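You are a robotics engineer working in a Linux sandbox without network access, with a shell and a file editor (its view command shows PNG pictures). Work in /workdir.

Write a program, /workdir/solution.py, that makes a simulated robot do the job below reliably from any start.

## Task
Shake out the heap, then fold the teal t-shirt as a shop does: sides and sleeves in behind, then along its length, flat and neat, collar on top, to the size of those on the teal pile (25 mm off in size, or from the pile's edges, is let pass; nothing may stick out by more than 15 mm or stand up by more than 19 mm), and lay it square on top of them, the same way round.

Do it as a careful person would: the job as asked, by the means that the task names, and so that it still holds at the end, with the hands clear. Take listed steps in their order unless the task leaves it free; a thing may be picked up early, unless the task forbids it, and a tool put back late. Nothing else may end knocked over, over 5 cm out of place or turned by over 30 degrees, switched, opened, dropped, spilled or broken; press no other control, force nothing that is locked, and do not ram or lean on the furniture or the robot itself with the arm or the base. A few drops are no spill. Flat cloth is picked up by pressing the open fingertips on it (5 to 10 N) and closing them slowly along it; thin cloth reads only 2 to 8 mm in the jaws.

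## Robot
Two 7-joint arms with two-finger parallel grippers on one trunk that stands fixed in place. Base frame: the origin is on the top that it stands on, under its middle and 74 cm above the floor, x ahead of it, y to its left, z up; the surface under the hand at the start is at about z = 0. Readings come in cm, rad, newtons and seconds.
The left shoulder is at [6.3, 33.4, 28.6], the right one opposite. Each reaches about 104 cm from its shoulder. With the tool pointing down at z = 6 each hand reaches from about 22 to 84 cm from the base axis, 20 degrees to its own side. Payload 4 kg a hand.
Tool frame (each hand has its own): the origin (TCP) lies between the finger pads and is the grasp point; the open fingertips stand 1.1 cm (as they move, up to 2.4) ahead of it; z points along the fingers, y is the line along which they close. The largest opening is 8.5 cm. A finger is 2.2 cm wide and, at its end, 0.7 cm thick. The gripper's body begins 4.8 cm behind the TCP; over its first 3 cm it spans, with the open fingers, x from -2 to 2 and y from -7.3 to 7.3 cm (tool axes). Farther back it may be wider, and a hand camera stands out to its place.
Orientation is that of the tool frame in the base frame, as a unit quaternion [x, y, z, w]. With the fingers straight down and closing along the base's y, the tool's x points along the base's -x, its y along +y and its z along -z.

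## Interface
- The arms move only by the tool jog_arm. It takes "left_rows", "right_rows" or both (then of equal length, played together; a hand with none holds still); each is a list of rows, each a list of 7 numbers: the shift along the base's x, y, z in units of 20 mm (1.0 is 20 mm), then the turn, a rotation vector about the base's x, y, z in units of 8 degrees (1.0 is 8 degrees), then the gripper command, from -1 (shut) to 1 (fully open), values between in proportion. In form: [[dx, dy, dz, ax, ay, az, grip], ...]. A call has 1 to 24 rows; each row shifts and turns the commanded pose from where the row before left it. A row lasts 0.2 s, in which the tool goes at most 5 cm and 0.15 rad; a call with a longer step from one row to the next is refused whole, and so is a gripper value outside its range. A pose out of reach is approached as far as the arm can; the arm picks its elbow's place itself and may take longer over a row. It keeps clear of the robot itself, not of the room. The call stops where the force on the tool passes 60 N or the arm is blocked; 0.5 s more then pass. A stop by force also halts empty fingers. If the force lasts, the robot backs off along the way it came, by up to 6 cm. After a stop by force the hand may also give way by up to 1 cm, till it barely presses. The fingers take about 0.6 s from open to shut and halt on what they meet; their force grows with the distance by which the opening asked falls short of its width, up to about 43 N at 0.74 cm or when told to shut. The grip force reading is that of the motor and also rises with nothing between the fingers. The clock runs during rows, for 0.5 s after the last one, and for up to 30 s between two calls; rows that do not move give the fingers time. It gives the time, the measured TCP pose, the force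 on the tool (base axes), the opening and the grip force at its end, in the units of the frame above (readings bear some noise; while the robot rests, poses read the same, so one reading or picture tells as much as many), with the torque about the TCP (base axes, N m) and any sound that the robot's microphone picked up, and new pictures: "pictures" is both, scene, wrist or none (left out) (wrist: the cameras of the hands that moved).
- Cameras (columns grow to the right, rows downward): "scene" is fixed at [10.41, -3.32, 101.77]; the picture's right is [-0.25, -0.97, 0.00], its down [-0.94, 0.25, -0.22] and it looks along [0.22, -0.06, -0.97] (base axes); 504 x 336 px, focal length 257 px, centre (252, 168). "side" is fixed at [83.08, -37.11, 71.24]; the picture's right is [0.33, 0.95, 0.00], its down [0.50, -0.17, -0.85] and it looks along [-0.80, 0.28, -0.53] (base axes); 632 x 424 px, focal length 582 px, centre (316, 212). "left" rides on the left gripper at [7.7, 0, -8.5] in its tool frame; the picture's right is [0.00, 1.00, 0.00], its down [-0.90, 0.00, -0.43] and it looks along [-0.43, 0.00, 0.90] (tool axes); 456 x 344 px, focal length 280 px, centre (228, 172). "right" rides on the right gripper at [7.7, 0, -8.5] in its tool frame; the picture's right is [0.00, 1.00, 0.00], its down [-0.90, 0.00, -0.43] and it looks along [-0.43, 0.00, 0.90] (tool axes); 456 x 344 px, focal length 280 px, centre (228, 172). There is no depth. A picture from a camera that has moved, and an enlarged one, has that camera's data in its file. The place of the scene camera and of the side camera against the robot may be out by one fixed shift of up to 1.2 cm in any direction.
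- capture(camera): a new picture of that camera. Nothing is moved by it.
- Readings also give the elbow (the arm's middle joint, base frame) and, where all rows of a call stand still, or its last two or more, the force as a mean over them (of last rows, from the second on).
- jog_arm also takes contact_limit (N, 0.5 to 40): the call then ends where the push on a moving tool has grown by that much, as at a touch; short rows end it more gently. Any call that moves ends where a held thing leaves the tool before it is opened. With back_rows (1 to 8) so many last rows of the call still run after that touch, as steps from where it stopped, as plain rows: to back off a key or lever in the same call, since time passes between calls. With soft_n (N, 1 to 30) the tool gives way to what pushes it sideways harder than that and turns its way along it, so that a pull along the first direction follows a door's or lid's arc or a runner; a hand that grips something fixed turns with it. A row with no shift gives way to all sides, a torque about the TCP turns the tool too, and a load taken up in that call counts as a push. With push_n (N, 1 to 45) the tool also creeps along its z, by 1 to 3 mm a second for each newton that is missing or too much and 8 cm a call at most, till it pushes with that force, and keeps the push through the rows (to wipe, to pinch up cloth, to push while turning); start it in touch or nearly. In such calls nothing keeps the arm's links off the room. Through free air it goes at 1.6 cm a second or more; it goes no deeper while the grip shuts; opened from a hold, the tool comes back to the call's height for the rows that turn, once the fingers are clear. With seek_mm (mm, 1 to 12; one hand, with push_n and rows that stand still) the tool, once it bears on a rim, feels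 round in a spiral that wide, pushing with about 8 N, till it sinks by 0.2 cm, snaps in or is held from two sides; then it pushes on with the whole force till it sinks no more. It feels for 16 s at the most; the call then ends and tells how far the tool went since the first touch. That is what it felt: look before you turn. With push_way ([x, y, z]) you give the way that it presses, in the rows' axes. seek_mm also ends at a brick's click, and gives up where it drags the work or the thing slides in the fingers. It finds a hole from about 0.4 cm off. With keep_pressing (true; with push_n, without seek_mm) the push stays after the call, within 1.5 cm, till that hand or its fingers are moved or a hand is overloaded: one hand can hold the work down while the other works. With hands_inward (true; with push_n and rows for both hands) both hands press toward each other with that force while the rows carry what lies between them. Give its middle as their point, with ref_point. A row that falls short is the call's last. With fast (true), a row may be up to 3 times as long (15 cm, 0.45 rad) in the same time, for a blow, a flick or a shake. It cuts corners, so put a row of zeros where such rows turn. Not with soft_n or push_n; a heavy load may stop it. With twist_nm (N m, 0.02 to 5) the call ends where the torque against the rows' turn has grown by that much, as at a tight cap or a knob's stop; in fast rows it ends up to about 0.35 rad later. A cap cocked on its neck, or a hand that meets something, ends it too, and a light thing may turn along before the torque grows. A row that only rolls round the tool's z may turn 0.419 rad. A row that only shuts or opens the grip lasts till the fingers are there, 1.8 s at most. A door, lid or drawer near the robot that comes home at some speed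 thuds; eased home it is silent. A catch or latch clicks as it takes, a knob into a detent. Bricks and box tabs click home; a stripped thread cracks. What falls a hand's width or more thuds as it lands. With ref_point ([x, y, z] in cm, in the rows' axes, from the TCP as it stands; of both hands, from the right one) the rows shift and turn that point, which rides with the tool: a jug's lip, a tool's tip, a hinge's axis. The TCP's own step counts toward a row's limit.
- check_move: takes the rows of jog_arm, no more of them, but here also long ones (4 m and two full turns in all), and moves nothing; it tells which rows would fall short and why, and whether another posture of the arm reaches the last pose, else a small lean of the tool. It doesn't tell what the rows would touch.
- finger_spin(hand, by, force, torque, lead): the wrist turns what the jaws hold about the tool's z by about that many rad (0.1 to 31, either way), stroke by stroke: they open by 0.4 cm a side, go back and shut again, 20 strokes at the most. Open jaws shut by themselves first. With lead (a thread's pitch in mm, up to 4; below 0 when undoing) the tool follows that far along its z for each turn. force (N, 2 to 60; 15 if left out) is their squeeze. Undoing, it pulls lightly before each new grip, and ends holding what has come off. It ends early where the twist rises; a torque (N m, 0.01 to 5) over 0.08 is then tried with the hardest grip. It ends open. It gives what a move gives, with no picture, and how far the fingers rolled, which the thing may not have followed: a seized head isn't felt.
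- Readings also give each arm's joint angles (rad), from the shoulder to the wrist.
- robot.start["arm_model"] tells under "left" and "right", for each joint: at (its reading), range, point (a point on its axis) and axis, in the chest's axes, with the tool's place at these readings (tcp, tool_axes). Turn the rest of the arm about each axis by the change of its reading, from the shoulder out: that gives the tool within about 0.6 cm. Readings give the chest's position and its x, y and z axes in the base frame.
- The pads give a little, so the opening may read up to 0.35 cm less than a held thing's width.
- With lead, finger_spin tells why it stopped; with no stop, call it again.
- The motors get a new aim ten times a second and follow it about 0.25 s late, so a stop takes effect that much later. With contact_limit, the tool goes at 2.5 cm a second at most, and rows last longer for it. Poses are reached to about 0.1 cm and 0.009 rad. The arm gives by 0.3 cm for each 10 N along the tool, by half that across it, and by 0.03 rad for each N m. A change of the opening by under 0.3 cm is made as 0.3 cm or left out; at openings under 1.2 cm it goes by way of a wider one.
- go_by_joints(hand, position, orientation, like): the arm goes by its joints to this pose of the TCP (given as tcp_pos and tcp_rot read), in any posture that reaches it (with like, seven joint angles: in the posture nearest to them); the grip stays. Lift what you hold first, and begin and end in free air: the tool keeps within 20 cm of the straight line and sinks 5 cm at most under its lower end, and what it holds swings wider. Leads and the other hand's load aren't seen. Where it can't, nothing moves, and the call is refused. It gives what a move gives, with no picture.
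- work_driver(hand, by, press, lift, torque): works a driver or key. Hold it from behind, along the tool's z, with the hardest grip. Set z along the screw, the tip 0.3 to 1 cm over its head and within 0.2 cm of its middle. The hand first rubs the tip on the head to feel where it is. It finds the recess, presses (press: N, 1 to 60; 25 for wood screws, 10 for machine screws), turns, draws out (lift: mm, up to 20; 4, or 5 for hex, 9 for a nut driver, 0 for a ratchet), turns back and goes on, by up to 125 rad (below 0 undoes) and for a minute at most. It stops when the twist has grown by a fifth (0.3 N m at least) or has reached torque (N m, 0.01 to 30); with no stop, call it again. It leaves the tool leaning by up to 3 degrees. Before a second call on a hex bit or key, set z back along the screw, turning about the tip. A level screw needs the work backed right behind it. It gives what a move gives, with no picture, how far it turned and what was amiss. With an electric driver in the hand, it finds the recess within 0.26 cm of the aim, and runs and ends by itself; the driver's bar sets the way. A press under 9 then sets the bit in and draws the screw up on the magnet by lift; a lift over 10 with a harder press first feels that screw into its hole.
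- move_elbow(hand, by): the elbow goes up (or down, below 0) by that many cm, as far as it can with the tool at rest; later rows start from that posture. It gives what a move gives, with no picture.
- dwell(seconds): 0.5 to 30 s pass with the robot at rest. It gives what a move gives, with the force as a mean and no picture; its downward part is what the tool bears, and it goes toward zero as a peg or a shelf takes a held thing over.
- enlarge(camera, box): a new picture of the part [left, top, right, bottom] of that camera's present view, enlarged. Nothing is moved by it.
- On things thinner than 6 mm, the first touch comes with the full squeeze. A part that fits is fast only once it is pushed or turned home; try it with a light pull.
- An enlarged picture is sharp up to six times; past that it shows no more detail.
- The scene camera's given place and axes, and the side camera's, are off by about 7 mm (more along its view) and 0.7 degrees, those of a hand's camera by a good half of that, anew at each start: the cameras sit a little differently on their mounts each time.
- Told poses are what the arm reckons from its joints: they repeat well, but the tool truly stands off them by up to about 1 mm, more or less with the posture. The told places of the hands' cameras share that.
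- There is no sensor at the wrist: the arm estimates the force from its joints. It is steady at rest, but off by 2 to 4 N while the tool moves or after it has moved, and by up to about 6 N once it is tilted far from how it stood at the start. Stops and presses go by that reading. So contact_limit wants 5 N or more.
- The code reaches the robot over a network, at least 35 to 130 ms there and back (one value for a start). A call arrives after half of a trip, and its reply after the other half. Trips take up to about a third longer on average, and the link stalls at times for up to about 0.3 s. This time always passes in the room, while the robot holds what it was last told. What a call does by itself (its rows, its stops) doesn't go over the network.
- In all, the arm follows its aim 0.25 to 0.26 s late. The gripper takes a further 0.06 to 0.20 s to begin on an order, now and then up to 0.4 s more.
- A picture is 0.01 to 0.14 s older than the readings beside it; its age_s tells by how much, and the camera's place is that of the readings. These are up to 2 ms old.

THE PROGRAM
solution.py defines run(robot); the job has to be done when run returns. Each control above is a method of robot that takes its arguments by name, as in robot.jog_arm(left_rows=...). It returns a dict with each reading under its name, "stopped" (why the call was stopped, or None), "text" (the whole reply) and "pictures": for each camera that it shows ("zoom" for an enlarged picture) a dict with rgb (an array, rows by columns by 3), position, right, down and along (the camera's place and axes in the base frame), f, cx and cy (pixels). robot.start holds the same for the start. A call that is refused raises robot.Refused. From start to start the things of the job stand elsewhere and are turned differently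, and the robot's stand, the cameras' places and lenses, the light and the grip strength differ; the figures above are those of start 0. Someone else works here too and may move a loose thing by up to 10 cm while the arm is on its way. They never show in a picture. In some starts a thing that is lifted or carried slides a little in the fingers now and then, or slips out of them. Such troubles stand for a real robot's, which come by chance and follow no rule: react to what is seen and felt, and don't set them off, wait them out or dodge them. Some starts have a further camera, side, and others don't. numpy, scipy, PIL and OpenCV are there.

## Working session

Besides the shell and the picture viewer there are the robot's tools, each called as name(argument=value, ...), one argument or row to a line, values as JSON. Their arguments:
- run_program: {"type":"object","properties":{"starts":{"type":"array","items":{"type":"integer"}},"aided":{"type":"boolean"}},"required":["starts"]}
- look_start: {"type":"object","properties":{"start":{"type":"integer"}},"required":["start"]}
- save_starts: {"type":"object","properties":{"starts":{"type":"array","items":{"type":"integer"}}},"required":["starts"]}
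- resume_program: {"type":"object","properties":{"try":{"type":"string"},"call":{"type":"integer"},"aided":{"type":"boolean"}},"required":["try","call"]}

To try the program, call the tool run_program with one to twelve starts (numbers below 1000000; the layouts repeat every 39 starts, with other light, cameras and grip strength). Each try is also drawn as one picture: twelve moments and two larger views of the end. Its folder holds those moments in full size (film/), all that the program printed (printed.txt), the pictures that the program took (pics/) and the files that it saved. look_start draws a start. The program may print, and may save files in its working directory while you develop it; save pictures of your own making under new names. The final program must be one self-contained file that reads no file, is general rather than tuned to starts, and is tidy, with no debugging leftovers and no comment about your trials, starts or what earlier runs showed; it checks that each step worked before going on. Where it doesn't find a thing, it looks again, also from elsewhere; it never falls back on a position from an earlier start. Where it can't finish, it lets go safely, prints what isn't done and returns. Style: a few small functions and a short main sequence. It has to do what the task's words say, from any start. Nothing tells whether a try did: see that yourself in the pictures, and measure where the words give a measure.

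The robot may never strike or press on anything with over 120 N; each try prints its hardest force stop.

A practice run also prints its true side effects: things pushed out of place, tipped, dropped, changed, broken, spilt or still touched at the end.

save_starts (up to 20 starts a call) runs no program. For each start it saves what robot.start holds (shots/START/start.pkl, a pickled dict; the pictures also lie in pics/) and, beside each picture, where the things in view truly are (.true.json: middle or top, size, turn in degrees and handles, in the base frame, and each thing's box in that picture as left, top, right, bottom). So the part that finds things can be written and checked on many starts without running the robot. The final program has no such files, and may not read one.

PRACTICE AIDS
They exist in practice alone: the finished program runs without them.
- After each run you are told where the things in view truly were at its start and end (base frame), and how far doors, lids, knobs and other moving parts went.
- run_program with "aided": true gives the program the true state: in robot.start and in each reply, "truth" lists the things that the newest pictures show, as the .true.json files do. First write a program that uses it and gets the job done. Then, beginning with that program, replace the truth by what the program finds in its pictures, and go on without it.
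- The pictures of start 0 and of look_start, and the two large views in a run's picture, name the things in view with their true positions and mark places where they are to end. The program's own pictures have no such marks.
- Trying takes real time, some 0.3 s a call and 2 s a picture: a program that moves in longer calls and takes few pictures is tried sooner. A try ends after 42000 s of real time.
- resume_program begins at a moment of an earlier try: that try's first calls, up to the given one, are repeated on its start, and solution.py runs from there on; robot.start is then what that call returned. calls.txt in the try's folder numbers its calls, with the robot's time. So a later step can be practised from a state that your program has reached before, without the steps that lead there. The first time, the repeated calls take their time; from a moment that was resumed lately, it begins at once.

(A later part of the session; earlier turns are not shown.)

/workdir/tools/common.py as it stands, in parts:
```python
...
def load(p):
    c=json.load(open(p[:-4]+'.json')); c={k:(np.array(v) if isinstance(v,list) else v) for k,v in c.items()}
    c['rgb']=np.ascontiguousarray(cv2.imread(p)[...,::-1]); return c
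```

```bash
cd /workdir; for s in 197 201 220; do echo == $s; grep -n -m1 -B42 "TROUBLE" runs/023_start$s/log.txt | grep -v PIC | sed -E 's/ F\[[^]]*\]//g; s/real=[0-9]+ //' | cut -c1-200; done
```

```text
== 197
98-## took widths=[27.0, 32.0] forces=[37.7, 37.6]
99-83 take_far_line/move t=214.4 | [47.87, 11.8, 56.59] w0.27/37.8 q[0.5, 0.3, -0.0] | [48.03, -48.18, 56.44] w0.32/37.8 q[-0.2, 0.2, 0.3] 
100-84 draw_over_edge/move t=215.2 | [46.01, 11.69, 58.05] w0.27/37.8 q[0.5, 0.2, -0.0] | [46.02, -51.06, 57.99] w0.32/37.9 q[-0.2, 0.2, 0.3] 
101-85 draw_over_edge/shake t=217.0 | [46.07, 11.69, 58.05] w0.27/37.6 q[0.5, 0.2, -0.0] | [45.91, -51.09, 58.01] w0.32/38.2 q[-0.2, 0.2, 0.4] 
102-86 draw_over_edge/move t=222.5 | [35.66, 11.85, 12.82] w0.27/37.7 q[0.6, 0.4, -0.0] | [35.77, -51.16, 12.87] w0.32/37.7 q[-0.3, 0.4, 0.3] 
103-87 draw_over_edge/move t=224.3 | [16.21, 11.86, 3.58] w0.27/37.9 q[1.1, 0.5, -0.0] | [16.32, -51.14, 3.56] w0.32/37.8 q[-0.9, 0.5, 0.2] 
104-88 draw_over_edge/release/set_grip t=225.4 | [16.17, 11.86, 3.52] w3.49/0.1 q[1.1, 0.5, 0.0] | [16.32, -51.14, 3.61] w3.52/0.1 q[-0.9, 0.5, 0.2] 
105-89 draw_over_edge/release/move t=229.8 | [22.53, 11.85, 19.5] w3.49/0.0 q[1.1, 0.1, 0.2] | [22.55, -51.15, 19.54] w3.52/0.1 q[-0.7, 0.0, 0.1] 
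107-91 draw_over_edge/overview/move t=233.3 | [42.01, 45.24, 37.98] w8.52/0.1 q[1.8, -0.4, 1.6] | [43.99, -25.07, 38.09] w0.0/28.7 q[-0.1, 0.2, -0.4] 
108-92 draw_over_edge/overview/look/move t=236.0 | [42.02, 45.23, 37.98] w8.52/0.1 q[1.8, -0.4, 1.6] | [35.52, -18.58, 61.97] w0.0/28.5 q[0.0, -0.1, -0.6] 
110-94 draw_over_edge/overview/go t=239.3 | [42.01, 45.24, 37.98] w8.52/0.0 q[1.8, -0.4, 1.6] | [46.03, -39.97, 36.06] w0.0/29.0 q[-0.2, 0.2, 0.0] 
111-## collar neck=[26.8, -53.3, 0.0] heading=88.19 score=0.87 yellow=0.0
112-## half near=[-13.1, -14.7] edges=[[18.0, 35.7], [66.2, 21.8]]
113-95 fold_second_side/scoop/take/move t=242.7 | [49.94, 10.05, 15.27] w8.52/0.1 q[3.0, -1.0, 2.0] | [62.17, -38.7, 15.13] w0.0/29.0 q[0.0, 0.8, 0.3] 
114-## unwind hand=left off=2.54
115-96 fold_second_side/scoop/take/unwind/go t=249.9 | [49.94, 10.08, 15.34] w8.52/0.1 q[0.4, 0.7, 0.0] | [62.18, -38.7, 15.13] w0.0/28.6 q[0.0, 0.8, 0.3] 
116-97 fold_second_side/scoop/take/pinch/move t=251.7 | [49.91, 9.93, 8.83] w4.61/0.1 q[0.4, 0.8, 0.0] | [62.29, -38.59, 8.81] w4.61/0.0 q[0.0, 0.9, 0.2] 
117-98 fold_second_side/scoop/take/pinch/move t=253.6 | [49.87, 9.95, 2.84] w4.61/0.1 q[0.4, 0.9, 0.0] | [62.19, -38.64, 2.93] w4.61/0.1 q[0.0, 1.0, 0.2] 
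118-99 fold_second_side/scoop/take/pinch t=255.2 | [47.63, 9.92, 2.63] w0.24/23.7 q[0.5, 0.8, -0.0] | [60.19, -38.67, 2.55] w0.2/28.5 q[0.0, 1.0, 0.2] 
119-## took widths=[24.0, 20.0] forces=[23.7, 28.5]
120-100 fold_second_side/move t=260.2 | [29.92, 9.81, 4.3] w0.24/23.6 q[1.7, 0.7, 0.7] | [20.71, -40.23, 3.45] w0.2/28.6 q[-1.3, 0.9, 0.2] 
121-101 fold_second_side/lay_edge/set_grip t=261.4 | [29.92, 9.81, 4.3] w4.05/0.0 q[1.7, 0.7, 0.7] | [20.71, -40.21, 3.51] w4.0/0.0 q[-1.3, 0.9, 0.2] 
122-102 fold_second_side/lay_edge/move t=263.9 | [24.9, 9.82, 10.46] w4.05/0.1 q[2.0, 0.5, 0.9] | [15.95, -40.46, 9.76] w4.0/0.1 q[-1.3, 0.7, 0.3] 
123-103 fold_second_side/overview/move t=267.7 | [41.99, 45.22, 38.01] w8.52/0.1 q[1.8, -0.6, 1.4] | [43.96, -25.09, 37.9] w0.0/30.3 q[-0.1, 0.2, -0.4] 
124-104 fold_second_side/overview/look/move t=270.3 | [41.99, 45.22, 38.02] w8.52/0.2 q[1.8, -0.6, 1.4] | [35.51, -18.63, 62.17] w0.0/30.3 q[0.1, -0.0, -0.5] 
126-106 fold_second_side/overview/go t=273.4 | [41.99, 45.22, 38.02] w8.52/0.1 q[1.8, -0.6, 1.4] | [46.07, -39.93, 36.06] w0.0/30.6 q[-0.2, 0.2, -0.0] 
127-## strip box={middle=[26.7, -20.8, 0.0] heading=88.9 length=69.09 width=26.91} sides=[[-1.0, 25.1], [-0.7, 25.7], [11.9, 26.0], [0.2, 26.3], [0.2, 25.7]]
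128-## collar neck=[26.1, -53.2, 0.0] heading=88.53 score=0.85 yellow=0.0
129-107 fold_length/pat/move t=276.5 | [38.7, 6.27, 14.66] w8.04/0.0 q[3.1, -0.7, 2.0] | [37.97, -45.8, 14.72] w8.01/0.0 q[-0.4, 0.3, 0.0] 
130-108 fold_length/pat/move t=279.6 | [38.78, 4.32, 8.74] w8.04/0.0 q[3.1, -1.2, 1.6] | [38.43, -43.05, 8.67] w8.01/0.1 q[-0.3, 0.4, 0.0] 
131-## SHORT off=11.5 at=8.0 of=23.0 text=['left hand out of reach, approached as far as the arm can: row 8 (row 8: joint 1 at its end (1 is at the shoulder); short by 0.8 cm and 0.0 rad)']
132-109 fold_length/pat/move/move t=280.4 | [38.92, 4.3, 8.44] w8.04/0.0 q[3.1, -1.3, 1.6] | [38.39, -43.11, 6.86] w8.01/0.1 q[-0.3, 0.5, 0.0] 
133-## SHORT off=13.13 at=1.0 of=16.0 text=['left hand out of reach, approached as far as the arm can: row 1 (row 1: joint 1 at its end (1 is at the shoulder); short by 1.5 cm and 0.0 rad)']
134-110 fold_length/pat/move/move/move t=281.2 | [38.94, 4.31, 8.21] w8.04/0.0 q[3.1, -1.3, 1.6] | [38.53, -43.09, 5.21] w8.01/0.1 q[-0.3, 0.5, 0.0] 
135-## SHORT off=14.74 at=0.0 of=15.0 text=['left hand out of reach, approached as far as the arm can: row 1 (row 1: joint 1 at its end (1 is at the shoulder); short by 3.1 cm and 0.0 rad)']
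136-111 fold_length/pat/move/move/move/move t=282.0 | [39.03, 4.29, 7.92] w8.04/0.1 q[3.1, -1.3, 1.6] | [38.45, -43.07, 5.16] w8.01/0.0 q[-0.3, 0.5, 0.0] 
137-## SHORT off=14.79 at=0.0 of=15.0 text=['left hand out of reach, approached as far as the arm can: row 1 (row 1: joint 1 at its end (1 is at the shoulder); short by 2.9 cm and 0.017 rad)']
138-112 fold_length/pat/move/move/move/move/move t=282.8 | [39.06, 4.23, 7.6] w8.04/0.0 q[3.1, -1.3, 1.6] | [38.35, -43.05, 5.28] w8.01/0.0 q[-0.3, 0.5, 0.0] 
139-## SHORT off=14.67 at=0.0 of=15.0 text=['left hand out of reach, approached as far as the arm can: row 1 (row 1: joint 1 at its end (1 is at the shoulder); short by 2.5 cm and 0.017 rad)']
140:## TROUBLE amiss=a hand does not get to its place
== 201
71-60 take_far_line/take/move t=142.7 | [60.73, 10.61, 15.27] w8.53/0.0 q[0.4, 0.8, -0.1] | [58.47, -47.58, 15.35] w0.0/28.3 q[-0.1, 0.7, 0.3] 
72-61 take_far_line/take/pinch/move t=143.7 | [60.71, 10.58, 8.89] w5.04/0.0 q[0.3, 0.9, -0.1] | [58.4, -47.65, 8.85] w5.04/0.0 q[-0.1, 0.8, 0.3] 
73-62 take_far_line/take/pinch/move t=145.6 | [60.65, 10.43, 2.75] w5.04/0.1 q[0.3, 1.0, -0.1] | [58.42, -47.6, 2.82] w5.04/0.0 q[-0.1, 0.9, 0.2] 
74-63 take_far_line/take/pinch t=154.4 | [60.69, 10.26, 2.64] w0.67/3.8 q[0.3, 1.0, -0.1] | [58.59, -47.65, 2.64] w0.23/35.6 q[-0.1, 0.9, 0.2] 
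75-64 take_far_line/take/pinch/squeeze t=156.2 | [60.68, 10.25, 2.66] w0.32/35.9 q[0.3, 1.0, -0.1] | [58.59, -47.65, 2.64] w0.23/36.0 q[-0.1, 0.9, 0.2] 
76-## took widths=[32.0, 23.0] forces=[35.9, 36.0]
77-65 take_far_line/move t=159.6 | [47.86, 12.55, 56.42] w0.32/35.8 q[0.4, 0.2, -0.2] | [47.79, -44.46, 56.53] w0.21/36.3 q[-0.0, 0.2, 0.4] 
78-66 draw_over_edge/move t=160.7 | [46.01, 12.35, 58.08] w0.32/34.8 q[0.4, 0.2, -0.2] | [45.98, -47.53, 57.97] w0.21/36.0 q[-0.1, 0.2, 0.4] 
79-67 draw_over_edge/shake t=162.5 | [46.09, 12.36, 58.04] w0.32/35.5 q[0.4, 0.2, -0.2] | [46.02, -47.52, 57.98] w0.21/35.8 q[-0.1, 0.2, 0.4] 
80-68 draw_over_edge/move t=168.7 | [44.12, 12.51, 14.2] w0.32/35.1 q[0.4, 0.5, -0.1] | [44.16, -47.56, 14.17] w0.21/35.9 q[-0.2, 0.5, 0.3] 
81-69 draw_over_edge/move t=171.6 | [20.05, 12.54, 3.47] w0.32/35.4 q[0.9, 0.5, -0.1] | [20.02, -47.62, 3.53] w0.21/35.5 q[-0.6, 0.6, 0.2] 
82-70 draw_over_edge/release/set_grip t=173.5 | [19.99, 12.42, 3.49] w3.53/0.1 q[0.9, 0.5, -0.1] | [20.02, -47.62, 3.53] w3.53/0.0 q[-0.6, 0.6, 0.2] 
83-71 draw_over_edge/release/move t=177.1 | [26.3, 12.48, 19.45] w3.53/0.0 q[1.0, 0.1, 0.2] | [26.36, -47.56, 19.47] w3.53/0.1 q[-0.5, 0.0, 0.1] 
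85-73 draw_over_edge/overview/move t=180.2 | [42.02, 45.95, 38.03] w8.53/0.1 q[0.2, 0.2, 0.6] | [43.97, -24.94, 37.93] w0.0/27.9 q[-0.0, 0.2, -0.3] 
86-74 draw_over_edge/overview/look/move t=182.0 | [42.03, 45.86, 38.03] w8.53/0.2 q[0.2, 0.2, 0.6] | [35.35, -18.13, 62.13] w0.0/27.2 q[0.2, -0.0, -0.5] 
88-76 draw_over_edge/overview/go t=184.3 | [42.04, 45.85, 38.04] w8.53/0.2 q[0.2, 0.2, 0.6] | [46.01, -40.08, 35.93] w0.0/27.5 q[-0.2, 0.2, 0.0] 
89-## collar neck=[39.0, -51.7, 0.0] heading=88.71 score=0.83 yellow=53.55
90-## line side=[64.1, 6.2, 0.0] shoulder=[52.5, -48.5, 0.0] hem=[53.3, 12.1, 0.0] length=60.67 area=2922.12
91-77 take_far_line/take/move t=187.9 | [53.38, 12.31, 15.32] w8.53/0.0 q[0.6, 0.6, 0.2] | [52.47, -48.35, 15.29] w0.0/27.6 q[-0.2, 0.6, 0.3] 
92-78 take_far_line/take/pinch/move t=189.6 | [53.22, 12.03, 8.72] w5.04/0.1 q[0.6, 0.7, 0.2] | [52.36, -48.47, 8.9] w5.04/0.1 q[-0.2, 0.7, 0.2] 
93-79 take_far_line/take/pinch/move t=191.6 | [53.33, 12.18, 2.89] w5.04/0.1 q[0.5, 0.8, 0.2] | [52.53, -48.69, 2.83] w5.04/0.0 q[-0.2, 0.8, 0.2] 
94-80 take_far_line/take/pinch t=199.8 | [53.47, 12.09, 2.65] w0.27/35.6 q[0.5, 0.8, 0.2] | [52.61, -48.71, 2.64] w0.71/3.6 q[-0.2, 0.8, 0.2] 
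95-81 take_far_line/take/pinch/squeeze t=201.7 | [53.47, 12.09, 2.65] w0.27/35.5 q[0.5, 0.8, 0.2] | [52.57, -48.7, 2.74] w0.32/36.3 q[-0.2, 0.8, 0.2] 
96-## took widths=[27.0, 32.0] forces=[35.5, 36.3]
97-82 take_far_line/move t=205.1 | [47.81, 12.45, 56.48] w0.27/36.0 q[0.6, 0.2, 0.3] | [47.82, -47.28, 56.4] w0.32/35.6 q[-0.1, 0.2, 0.4] 
98-83 draw_over_edge/move t=205.9 | [46.03, 12.31, 58.01] w0.27/35.7 q[0.6, 0.2, 0.3] | [46.08, -50.42, 57.87] w0.32/36.0 q[-0.2, 0.2, 0.4] 
99-84 draw_over_edge/shake t=207.7 | [46.06, 12.36, 58.09] w0.27/35.7 q[0.6, 0.2, 0.3] | [46.09, -50.4, 58.01] w0.32/35.5 q[-0.2, 0.2, 0.4] 
100-85 draw_over_edge/move t=213.1 | [43.98, 12.51, 14.28] w0.27/35.7 q[0.7, 0.5, 0.3] | [43.96, -50.45, 14.23] w0.32/35.5 q[-0.2, 0.5, 0.3] 
101-86 draw_over_edge/move t=215.1 | [19.93, 12.46, 3.56] w0.27/36.1 q[1.1, 0.5, 0.2] | [19.97, -50.41, 3.54] w0.32/36.4 q[-0.7, 0.5, 0.2] 
102-87 draw_over_edge/release/set_grip t=216.3 | [19.93, 12.51, 3.47] w3.49/0.1 q[1.1, 0.5, 0.2] | [19.92, -50.46, 3.57] w3.53/0.0 q[-0.8, 0.5, 0.2] 
103-88 draw_over_edge/release/move t=220.1 | [26.25, 12.45, 19.51] w3.49/0.0 q[1.4, 0.1, 0.7] | [26.31, -50.5, 19.52] w3.53/0.1 q[-0.6, 0.1, 0.1] 
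105-90 draw_over_edge/overview/move t=223.6 | [42.0, 45.92, 38.06] w8.53/0.0 q[1.8, -0.4, 1.7] | [43.95, -25.05, 37.97] w0.0/26.2 q[-0.1, 0.2, -0.4] 
106-91 draw_over_edge/overview/look/move t=226.1 | [42.0, 45.93, 38.05] w8.53/0.0 q[1.8, -0.4, 1.7] | [35.54, -18.02, 62.07] w0.0/25.9 q[0.1, -0.0, -0.5] 
108-93 draw_over_edge/overview/go t=228.5 | [42.01, 45.92, 38.05] w8.53/0.1 q[1.8, -0.4, 1.7] | [46.03, -40.06, 35.96] w0.0/26.5 q[-0.2, 0.2, 0.0] 
109-## collar neck=[30.2, -52.0, 0.0] heading=85.91 score=0.88 yellow=0.0
110-## half near=[-12.9, -15.9] edges=[[18.5, 35.0], [65.9, 20.7]]
111-94 fold_second_side/scoop/take/move t=232.1 | [54.8, 10.11, 15.16] w8.53/0.0 q[3.0, -1.0, 2.0] | [65.54, -38.2, 15.27] w0.0/26.1 q[0.0, 0.9, 0.2] 
112-## unwind hand=left off=2.63
113:## TROUBLE amiss=it found no way there; nothing moved
== 220
75-64 take_far_line/take/move t=157.1 | [54.54, 12.08, 15.14] w8.53/0.0 q[0.4, 0.7, -0.1] | [55.74, -46.32, 15.25] w0.0/17.6 q[-0.1, 0.6, 0.2] 
76-65 take_far_line/take/pinch/move t=158.1 | [54.53, 12.11, 8.91] w5.05/0.0 q[0.4, 0.7, -0.1] | [55.8, -46.41, 8.89] w5.05/0.1 q[-0.1, 0.7, 0.2] 
77-66 take_far_line/take/pinch/move t=159.3 | [54.55, 12.02, 2.86] w5.05/0.0 q[0.4, 0.8, -0.1] | [55.69, -46.4, 2.83] w5.05/0.0 q[-0.1, 0.8, 0.2] 
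78-67 take_far_line/take/pinch t=167.7 | [54.57, 11.94, 2.64] w0.72/3.7 q[0.4, 0.8, -0.1] | [55.82, -46.42, 2.63] w0.32/21.6 q[-0.1, 0.8, 0.2] 
79-68 take_far_line/take/pinch/squeeze t=169.8 | [54.59, 11.93, 2.69] w0.32/23.9 q[0.4, 0.8, -0.1] | [55.82, -46.42, 2.63] w0.32/21.2 q[-0.1, 0.8, 0.2] 
80-## took widths=[32.0, 32.0] forces=[23.9, 21.2]
81-69 take_far_line/move t=173.3 | [47.83, 9.25, 56.58] w0.32/24.3 q[0.4, 0.3, -0.2] | [47.83, -48.19, 56.46] w0.32/21.1 q[-0.1, 0.2, 0.3] 
82-70 draw_over_edge/move t=174.8 | [46.09, 9.15, 58.02] w0.32/23.7 q[0.4, 0.3, -0.2] | [46.04, -51.24, 58.02] w0.32/21.5 q[-0.2, 0.2, 0.4] 
83-71 draw_over_edge/shake t=176.7 | [46.12, 9.11, 58.02] w0.32/23.4 q[0.4, 0.3, -0.2] | [46.02, -51.34, 57.95] w0.32/21.0 q[-0.2, 0.2, 0.4] 
84-72 draw_over_edge/move t=182.8 | [35.66, 9.22, 12.86] w0.32/23.9 q[0.6, 0.4, -0.1] | [35.66, -51.14, 12.84] w0.32/21.2 q[-0.3, 0.4, 0.3] 
85-73 draw_over_edge/move t=184.6 | [15.75, 9.25, 3.53] w0.32/24.0 q[1.1, 0.5, -0.1] | [15.79, -51.13, 3.57] w0.32/21.2 q[-0.9, 0.5, 0.2] 
86-74 draw_over_edge/release/set_grip t=186.5 | [15.78, 9.24, 3.53] w3.51/0.1 q[1.1, 0.5, -0.1] | [15.73, -51.2, 3.58] w3.51/0.0 q[-0.9, 0.5, 0.2] 
87-75 draw_over_edge/release/move t=190.1 | [22.16, 9.17, 19.52] w3.51/0.1 q[1.1, 0.1, 0.2] | [22.12, -51.26, 19.56] w3.51/0.1 q[-0.7, 0.0, 0.1] 
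89-77 draw_over_edge/overview/move t=193.2 | [41.9, 40.75, 38.05] w8.53/0.0 q[0.4, 0.1, 0.7] | [44.03, -24.82, 37.97] w0.0/17.8 q[-0.2, 0.2, -0.5] 
90-78 draw_over_edge/overview/look/move t=195.8 | [41.88, 40.7, 38.04] w8.53/0.0 q[0.4, 0.1, 0.7] | [35.46, -21.41, 62.05] w0.0/17.3 q[-0.1, -0.1, -0.5] 
92-80 draw_over_edge/overview/go t=198.9 | [41.88, 40.7, 38.03] w8.53/0.1 q[0.4, 0.1, 0.7] | [46.03, -39.92, 36.03] w0.0/17.9 q[-0.2, 0.2, 0.0] 
93-## collar neck=[34.8, -55.7, 0.0] heading=87.2 score=0.84 yellow=51.3
94-## line side=[61.1, 2.1, 0.0] shoulder=[48.5, -52.9, 0.0] hem=[50.5, 8.2, 0.0] length=61.12 area=2894.85
95-81 take_far_line/take/move t=202.5 | [50.61, 8.31, 15.31] w8.53/0.1 q[0.7, 0.6, 0.3] | [48.5, -52.87, 15.26] w0.0/17.8 q[-0.2, 0.5, 0.3] 
96-82 take_far_line/take/pinch/move t=203.5 | [50.57, 8.21, 8.78] w5.05/0.1 q[0.7, 0.7, 0.3] | [48.48, -52.81, 8.77] w5.05/0.1 q[-0.3, 0.6, 0.3] 
97-83 take_far_line/take/pinch/move t=205.5 | [50.57, 8.16, 2.84] w5.05/0.0 q[0.7, 0.8, 0.2] | [48.66, -52.96, 2.93] w5.05/0.2 q[-0.3, 0.8, 0.2] 
98-84 take_far_line/take/pinch t=213.1 | [50.64, 8.06, 2.66] w0.67/2.6 q[0.7, 0.8, 0.2] | [48.74, -53.06, 2.63] w0.67/2.9 q[-0.3, 0.8, 0.2] 
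99-85 take_far_line/take/pinch/squeeze t=215.9 | [50.67, 8.01, 2.76] w0.32/24.2 q[0.7, 0.8, 0.2] | [48.68, -53.02, 2.7] w0.35/23.6 q[-0.3, 0.8, 0.2] 
100-## took widths=[32.0, 35.0] forces=[24.2, 23.6]
101-86 take_far_line/move t=219.5 | [47.88, 9.3, 56.63] w0.32/23.3 q[0.7, 0.3, 0.4] | [47.79, -50.79, 56.41] w0.35/23.3 q[-0.2, 0.3, 0.4] 
102-87 draw_over_edge/move t=220.4 | [45.93, 9.06, 57.9] w0.32/24.2 q[0.7, 0.3, 0.4] | [46.09, -53.96, 57.93] w0.35/23.5 q[-0.3, 0.2, 0.4] 
103-88 draw_over_edge/shake t=222.2 | [46.03, 9.14, 57.93] w0.32/24.1 q[0.7, 0.3, 0.3] | [46.07, -53.97, 57.95] w0.35/23.9 q[-0.3, 0.2, 0.4] 
104-89 draw_over_edge/move t=228.3 | [35.69, 9.2, 12.73] w0.29/24.3 q[0.9, 0.4, 0.4] | [35.83, -53.88, 12.85] w0.35/23.7 q[-0.4, 0.4, 0.3] 
105-90 draw_over_edge/move t=230.1 | [15.88, 9.23, 3.54] w0.29/23.6 q[1.3, 0.5, 0.2] | [15.93, -53.87, 3.64] w0.35/24.0 q[-1.0, 0.5, 0.2] 
106-91 draw_over_edge/release/set_grip t=232.3 | [15.78, 9.19, 3.57] w3.48/0.1 q[1.3, 0.5, 0.2] | [15.85, -53.9, 3.61] w3.57/0.1 q[-1.0, 0.5, 0.2] 
107-92 draw_over_edge/release/move t=236.6 | [22.14, 9.23, 19.47] w3.48/0.0 q[1.7, 0.1, 0.8] | [22.22, -53.93, 19.6] w3.57/0.0 q[-0.8, 0.1, 0.1] 
109-94 draw_over_edge/overview/move t=239.6 | [42.03, 40.62, 37.93] w8.47/0.1 q[1.8, -0.5, 1.5] | [43.98, -24.99, 37.97] w0.0/18.6 q[-0.2, 0.2, -0.5] 
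110-95 draw_over_edge/overview/look/move t=242.1 | [42.01, 40.65, 37.91] w8.47/0.0 q[1.8, -0.5, 1.5] | [35.45, -21.31, 61.99] w0.0/19.6 q[-0.2, -0.1, -0.6] 
112-97 draw_over_edge/overview/go t=245.4 | [42.01, 40.65, 37.91] w8.47/0.0 q[1.8, -0.5, 1.5] | [46.06, -39.99, 36.06] w0.0/19.5 q[-0.2, 0.2, 0.0] 
113-## collar neck=[27.8, -56.3, 0.0] heading=85.66 score=0.85 yellow=0.0
114-## half near=[-14.2, -17.7] edges=[[19.3, 35.5], [67.3, 20.0]]
115-98 fold_second_side/scoop/take/move t=248.9 | [51.98, 7.06, 15.35] w8.47/0.0 q[3.1, -1.0, 1.9] | [63.7, -41.91, 15.12] w0.0/19.1 q[-0.0, 0.9, 0.3] 
116-## unwind hand=left off=2.58
117:## TROUBLE amiss=it found no way there; nothing moved
```

```bash
cd /workdir; grep -c "## unwind" runs/02[0-3]_start*/log.txt | grep -v ":0"; grep -h "## unwind" runs/02[0-3]_start*/log.txt | sort | uniq -c | sort -k5 | head -60; ls runs/023_start*/ | head -30; ls runs/022_start163; ls shots | head -3; ls shots/0 shots/0/pics; ls view | wc -l
```

```text
runs/020_start103/log.txt:2
runs/020_start80/log.txt:2
runs/020_start84/log.txt:2
runs/020_start85/log.txt:1
runs/020_start86/log.txt:1
runs/020_start97/log.txt:2
runs/021_start117/log.txt:1
runs/021_start122/log.txt:1
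runs/021_start132/log.txt:1
runs/021_start136/log.txt:1
runs/021_start138/log.txt:1
runs/021_start153/log.txt:1
runs/022_start158/log.txt:2
runs/022_start159/log.txt:1
runs/022_start162/log.txt:1
runs/022_start163/log.txt:1
runs/022_start166/log.txt:1
runs/022_start182/log.txt:1
runs/022_start186/log.txt:1
runs/023_start197/log.txt:2
runs/023_start201/log.txt:1
runs/023_start202/log.txt:1
runs/023_start203/log.txt:1
runs/023_start204/log.txt:1
runs/023_start211/log.txt:1
runs/023_start214/log.txt:1
runs/023_start217/log.txt:1
runs/023_start220/log.txt:1
runs/023_start225/log.txt:1
      1 ## unwind hand=left off=0.82
      2 ## unwind hand=left off=0.84
      2 ## unwind hand=left off=0.85
      2 ## unwind hand=left off=0.86
      1 ## unwind hand=left off=0.9
      1 ## unwind hand=right off=1.16
      1 ## unwind hand=left off=1.27
      1 ## unwind hand=left off=1.32
      1 ## unwind hand=left off=1.61
      1 ## unwind hand=left off=1.64
      1 ## unwind hand=left off=1.66
      1 ## unwind hand=left off=1.73
      1 ## unwind hand=left off=1.76
      1 ## unwind hand=left off=1.81
      1 ## unwind hand=left off=1.84
      1 ## unwind hand=left off=1.87
      2 ## unwind hand=left off=1.88
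      1 ## unwind hand=left off=1.9
      1 ## unwind hand=left off=1.95
      1 ## unwind hand=left off=2.31
      1 ## unwind hand=left off=2.4
      2 ## unwind hand=left off=2.45
      1 ## unwind hand=left off=2.5
      1 ## unwind hand=left off=2.53
      1 ## unwind hand=left off=2.54
      2 ## unwind hand=left off=2.55
      2 ## unwind hand=left off=2.58
      1 ## unwind hand=left off=2.63
runs/023_start195/:
calls.txt
film.png
log.txt
printed.txt
solution.py

runs/023_start197/:
calls.txt
film.png
log.txt
printed.txt
solution.py

runs/023_start201/:
calls.txt
film.png
log.txt
printed.txt
solution.py

runs/023_start202/:
calls.txt
film.png
log.txt
printed.txt
solution.py

runs/023_start203/:
calls.txt
calls.txt
film.png
log.txt
printed.txt
solution.py
0
1
10
shots/0:
pics
start.pkl

shots/0/pics:
000_left.json
000_left.png
000_left.true.json
000_right.json
000_right.png
000_right.true.json
000_scene.json
000_scene.png
000_scene.true.json
000_side.json
000_side.png
000_side.true.json
12
```

```bash
cd /workdir; cat tools/endbox.py; python tools/endbox.py 023; python tools/endbox.py 022; cat shots/0/pics/000_scene.true.json | python -c "import json,sys; [print(t) for t in json.load(sys.stdin)]" | cut -c1-900
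```

```text
"""truth after the last pat in the pile's frame"""
import sys,re,numpy as np; sys.path.insert(0,'/workdir/tools')
from rp import pics,sids
for run in sys.argv[1:]:
  for sid in sids(run):
    log=open(f'/workdir/runs/{int(run):03d}_start{sid}/log.txt').read()
    P=eval(re.search(r'## true (.*)',log).group(1))
    L=[p for p in pics(run,sid) if re.search('^(end|pat|tidy)',p[0]) and p[2]]
    if not L or not P: continue
    c,yaw=max(P,key=lambda p:p[0][2]); a=np.radians((yaw+180)%180-90)
    f=lambda p:np.r_[(np.array(p[:2])-c[:2])@np.array([[np.cos(a),-np.sin(a)],[np.sin(a),np.cos(a)]])].round(1)
    t=L[-1][2]; B=np.array([f(p) for p in t['box']]); s=B[np.argsort(B[:,0])]; near,far=s[:2][np.argsort(s[:2,1])],s[2:][np.argsort(s[2:,1])]
    m=re.findall(r'## measures (.*)',log)[-1]; m=dict(x.split('=') for x in m.split())
    pm=re.findall(r'## pile pile=\{middle=(\[.*?\]) heading=(\S+)',log)[-1]
    print(run,sid,f"near={near.tolist()} far={far.tolist()} top={t['top']} neck={f(t['neck']).tolist()} | L{m['left_side']} R{m['right_side']} W{m['width']} T{m['turn']} pileerr={f(eval(pm[0])).tolist()} {float(pm[1])-np.degrees(a):.1f}")
time_s
things
```

View /workdir/runs/023_start211/film.png

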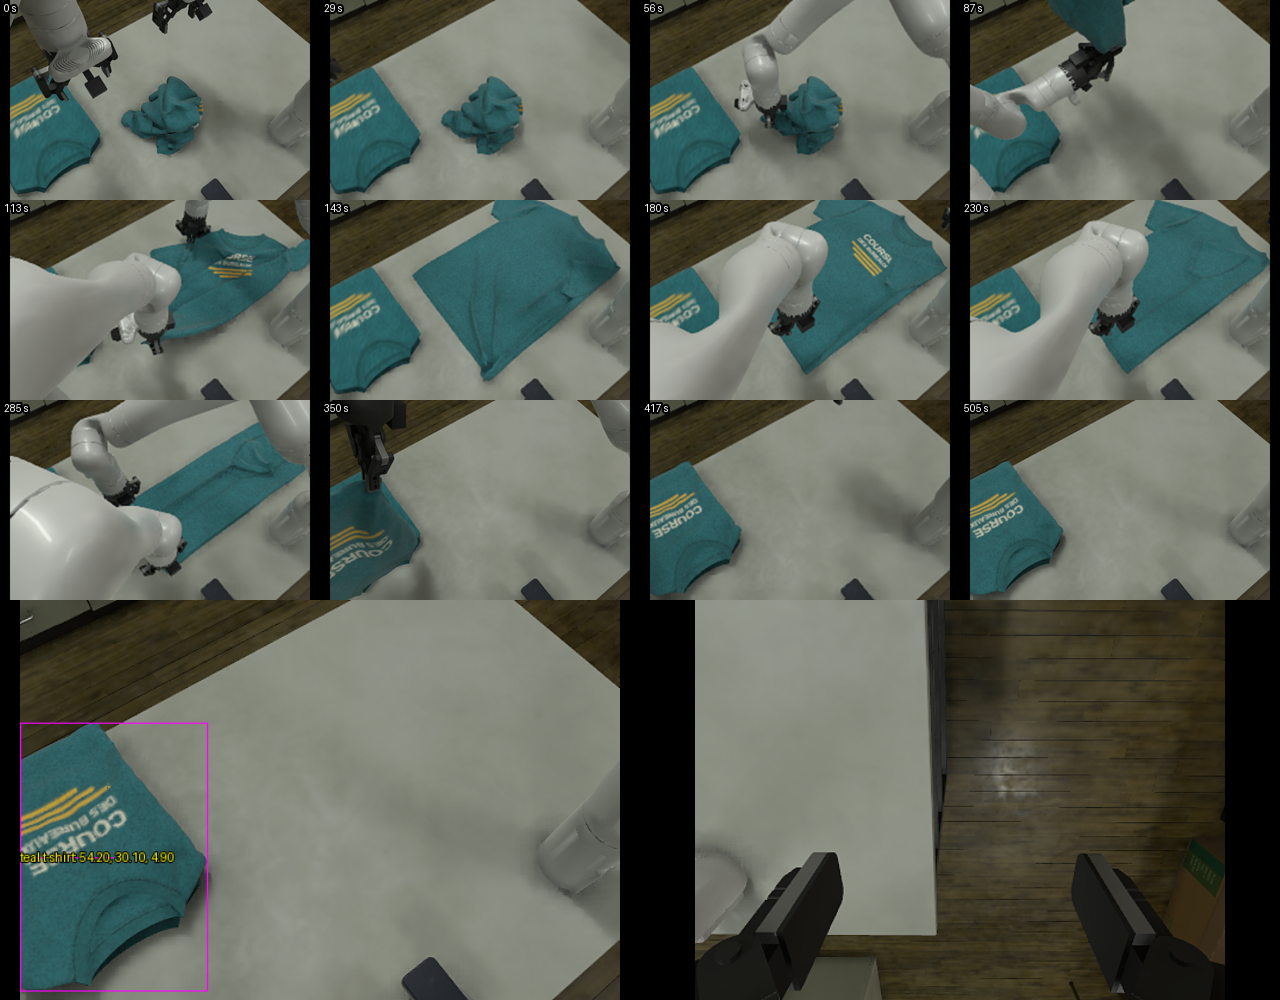

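```bash
cd /workdir; cat tools/rp.py; python - <<'E'
import json
for t in json.load(open('shots/0/pics/000_scene.true.json'))['things']: print(str(t)[:900])
E
grep "PIC tidy" runs/023_start211/log.txt | tail -2
```

```text
import sys,glob,os,re,json; sys.path.insert(0,os.path.dirname(__file__))
from common import *
def pics(run,sid):
    d=f'/workdir/runs/{int(run):03d}_start{sid}'
    files=sorted(f for f in glob.glob(d+'/pics/*.png') if not os.path.basename(f).startswith('000'))
    files.sort(key=lambda f:int(os.path.basename(f).split('_')[0]))
    lines=[l for l in open(d+'/log.txt') if ' PIC ' in l]
    out=[]
    for f,l in zip(files,lines):
        m=re.match(r'(\d+) PIC (\S+) ?(.*)',l.strip()); t=None
        if m.group(3):
            mm=re.match(r'(\[\[.*?\]\]) neck (\[.*?\]) open (\S+) top (\S+) box (\[\[.*\]\])',m.group(3))
            if mm: t=dict(own_corners=json.loads(mm.group(1)),neck=json.loads(mm.group(2)),open=float(mm.group(3)),top=float(mm.group(4)),box=json.loads(mm.group(5)))
        out.append((m.group(2),f,t))
    return out
def sids(run): return sorted(int(f.split('start')[-1]) for f in glob.glob(f'/workdir/runs/{int(run):03d}_start*'))
if __name__=='__main__':
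    # rp.py out ncol scale mode run sids(,|all) tagregex
    out,n,sc,mode,run,ss,pat=sys.argv[1],int(sys.argv[2]),float(sys.argv[3]),sys.argv[4],sys.argv[5],sys.argv[6],sys.argv[7]
    ims=[]
    for sid in (sids(run) if ss=='all' else ss.split(',')):
        for tag,f,t in pics(run,sid):
            if not re.search(pat,tag): continue
            c=load(f); pts=(t['own_corners']+[t['neck']]) if t else []
            if mode=='ortho':
                res=0.25/sc; im=ortho(c,0,85,-75,35,res); uv=[((35-p[1])/res,(85-p[0])/res) for p in pts]; im=grid(im,85,35,res)
            else:
                k=sc*456/c['rgb'].shape[1]
                im=np.ascontiguousarray(cv2.resize(c['rgb'],None,fx=k,fy=k,interpolation=cv2.INTER_AREA if k<1 else cv2.INTER_CUBIC)); uv=[project(c,p)*k for p in pts]
            for i,p in enumerate(uv):
                if np.abs(p).max()<3000: cv2.circle(im,(int(p[0]),int(p[1])),2,[(255,0,0),(255,128,0),(255,0,255),(80,80,255),(255,255,255)][i],-1)
            cv2.putText(im,f"{sid} {tag} top={t['top'] if t else ''}",(3,14),0,0.45,(255,255,0),1)
            ims.append(im)
    save(out,tile(ims,n))
{'name': 'teal t-shirt', 'centre': [18.2, -11.7, 4.4], 'corners': [[26.0, -20.1, 0.3], [26.8, 2.0, 0.7], [11.3, -0.4, 0.2], [10.8, -18.2, 6.2]], 'top_z': 14.5, 'own_corners': [[27.6, -12.3, 0.4], [16.8, -13.4, 0.2], [28.1, -0.2, 1.2], [24.0, -18.6, 0.1]], 'lies_open': 0.12, 'neck': [7.7, -6.9, 0.4], 'box': [231, 176, 297, 234]}
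{'name': 'folded teal t-shirt', 'centre': [36.9, 24.4, 2.9], 'size': [28.6, 37.2, 2.0], 'yaw': 90.0, 'tilt': 0, 'foot_top_z': [2.0, 3.9], 'box': [127, 130, 210, 230]}
{'name': 'folded teal t-shirt', 'centre': [35.1, 25.3, 0.9], 'size': [28.6, 37.2, 2.0], 'yaw': 87.0, 'tilt': 0, 'foot_top_z': [-0.4, 2.2], 'box': [135, 136, 208, 231]}
213 PIC tidy-survey_left [[42.8, 23.5, 4.1], [43.1, 43.8, 4.4], [46.2, 27.8, 4.6], [43.7, 31.1, 4.2]] neck [34.9, 29.1, 4.1] open 0.31 top 7.1 box [[38.4, 14.3, 3.8], [69.5, 16.4, 5.4], [70.6, 43.5, 5.7], [36.3, 43.4, 4.3]]
215 PIC tidy-survey_left [[42.8, 23.5, 4.1], [43.1, 43.8, 4.4], [46.2, 27.8, 4.6], [43.7, 31.1, 4.2]] neck [34.9, 29.1, 4.1] open 0.31 top 7.1 box [[38.4, 14.3, 3.8], [69.5, 16.4, 5.4], [70.6, 43.5, 5.7], [36.3, 43.4, 4.3]]
```

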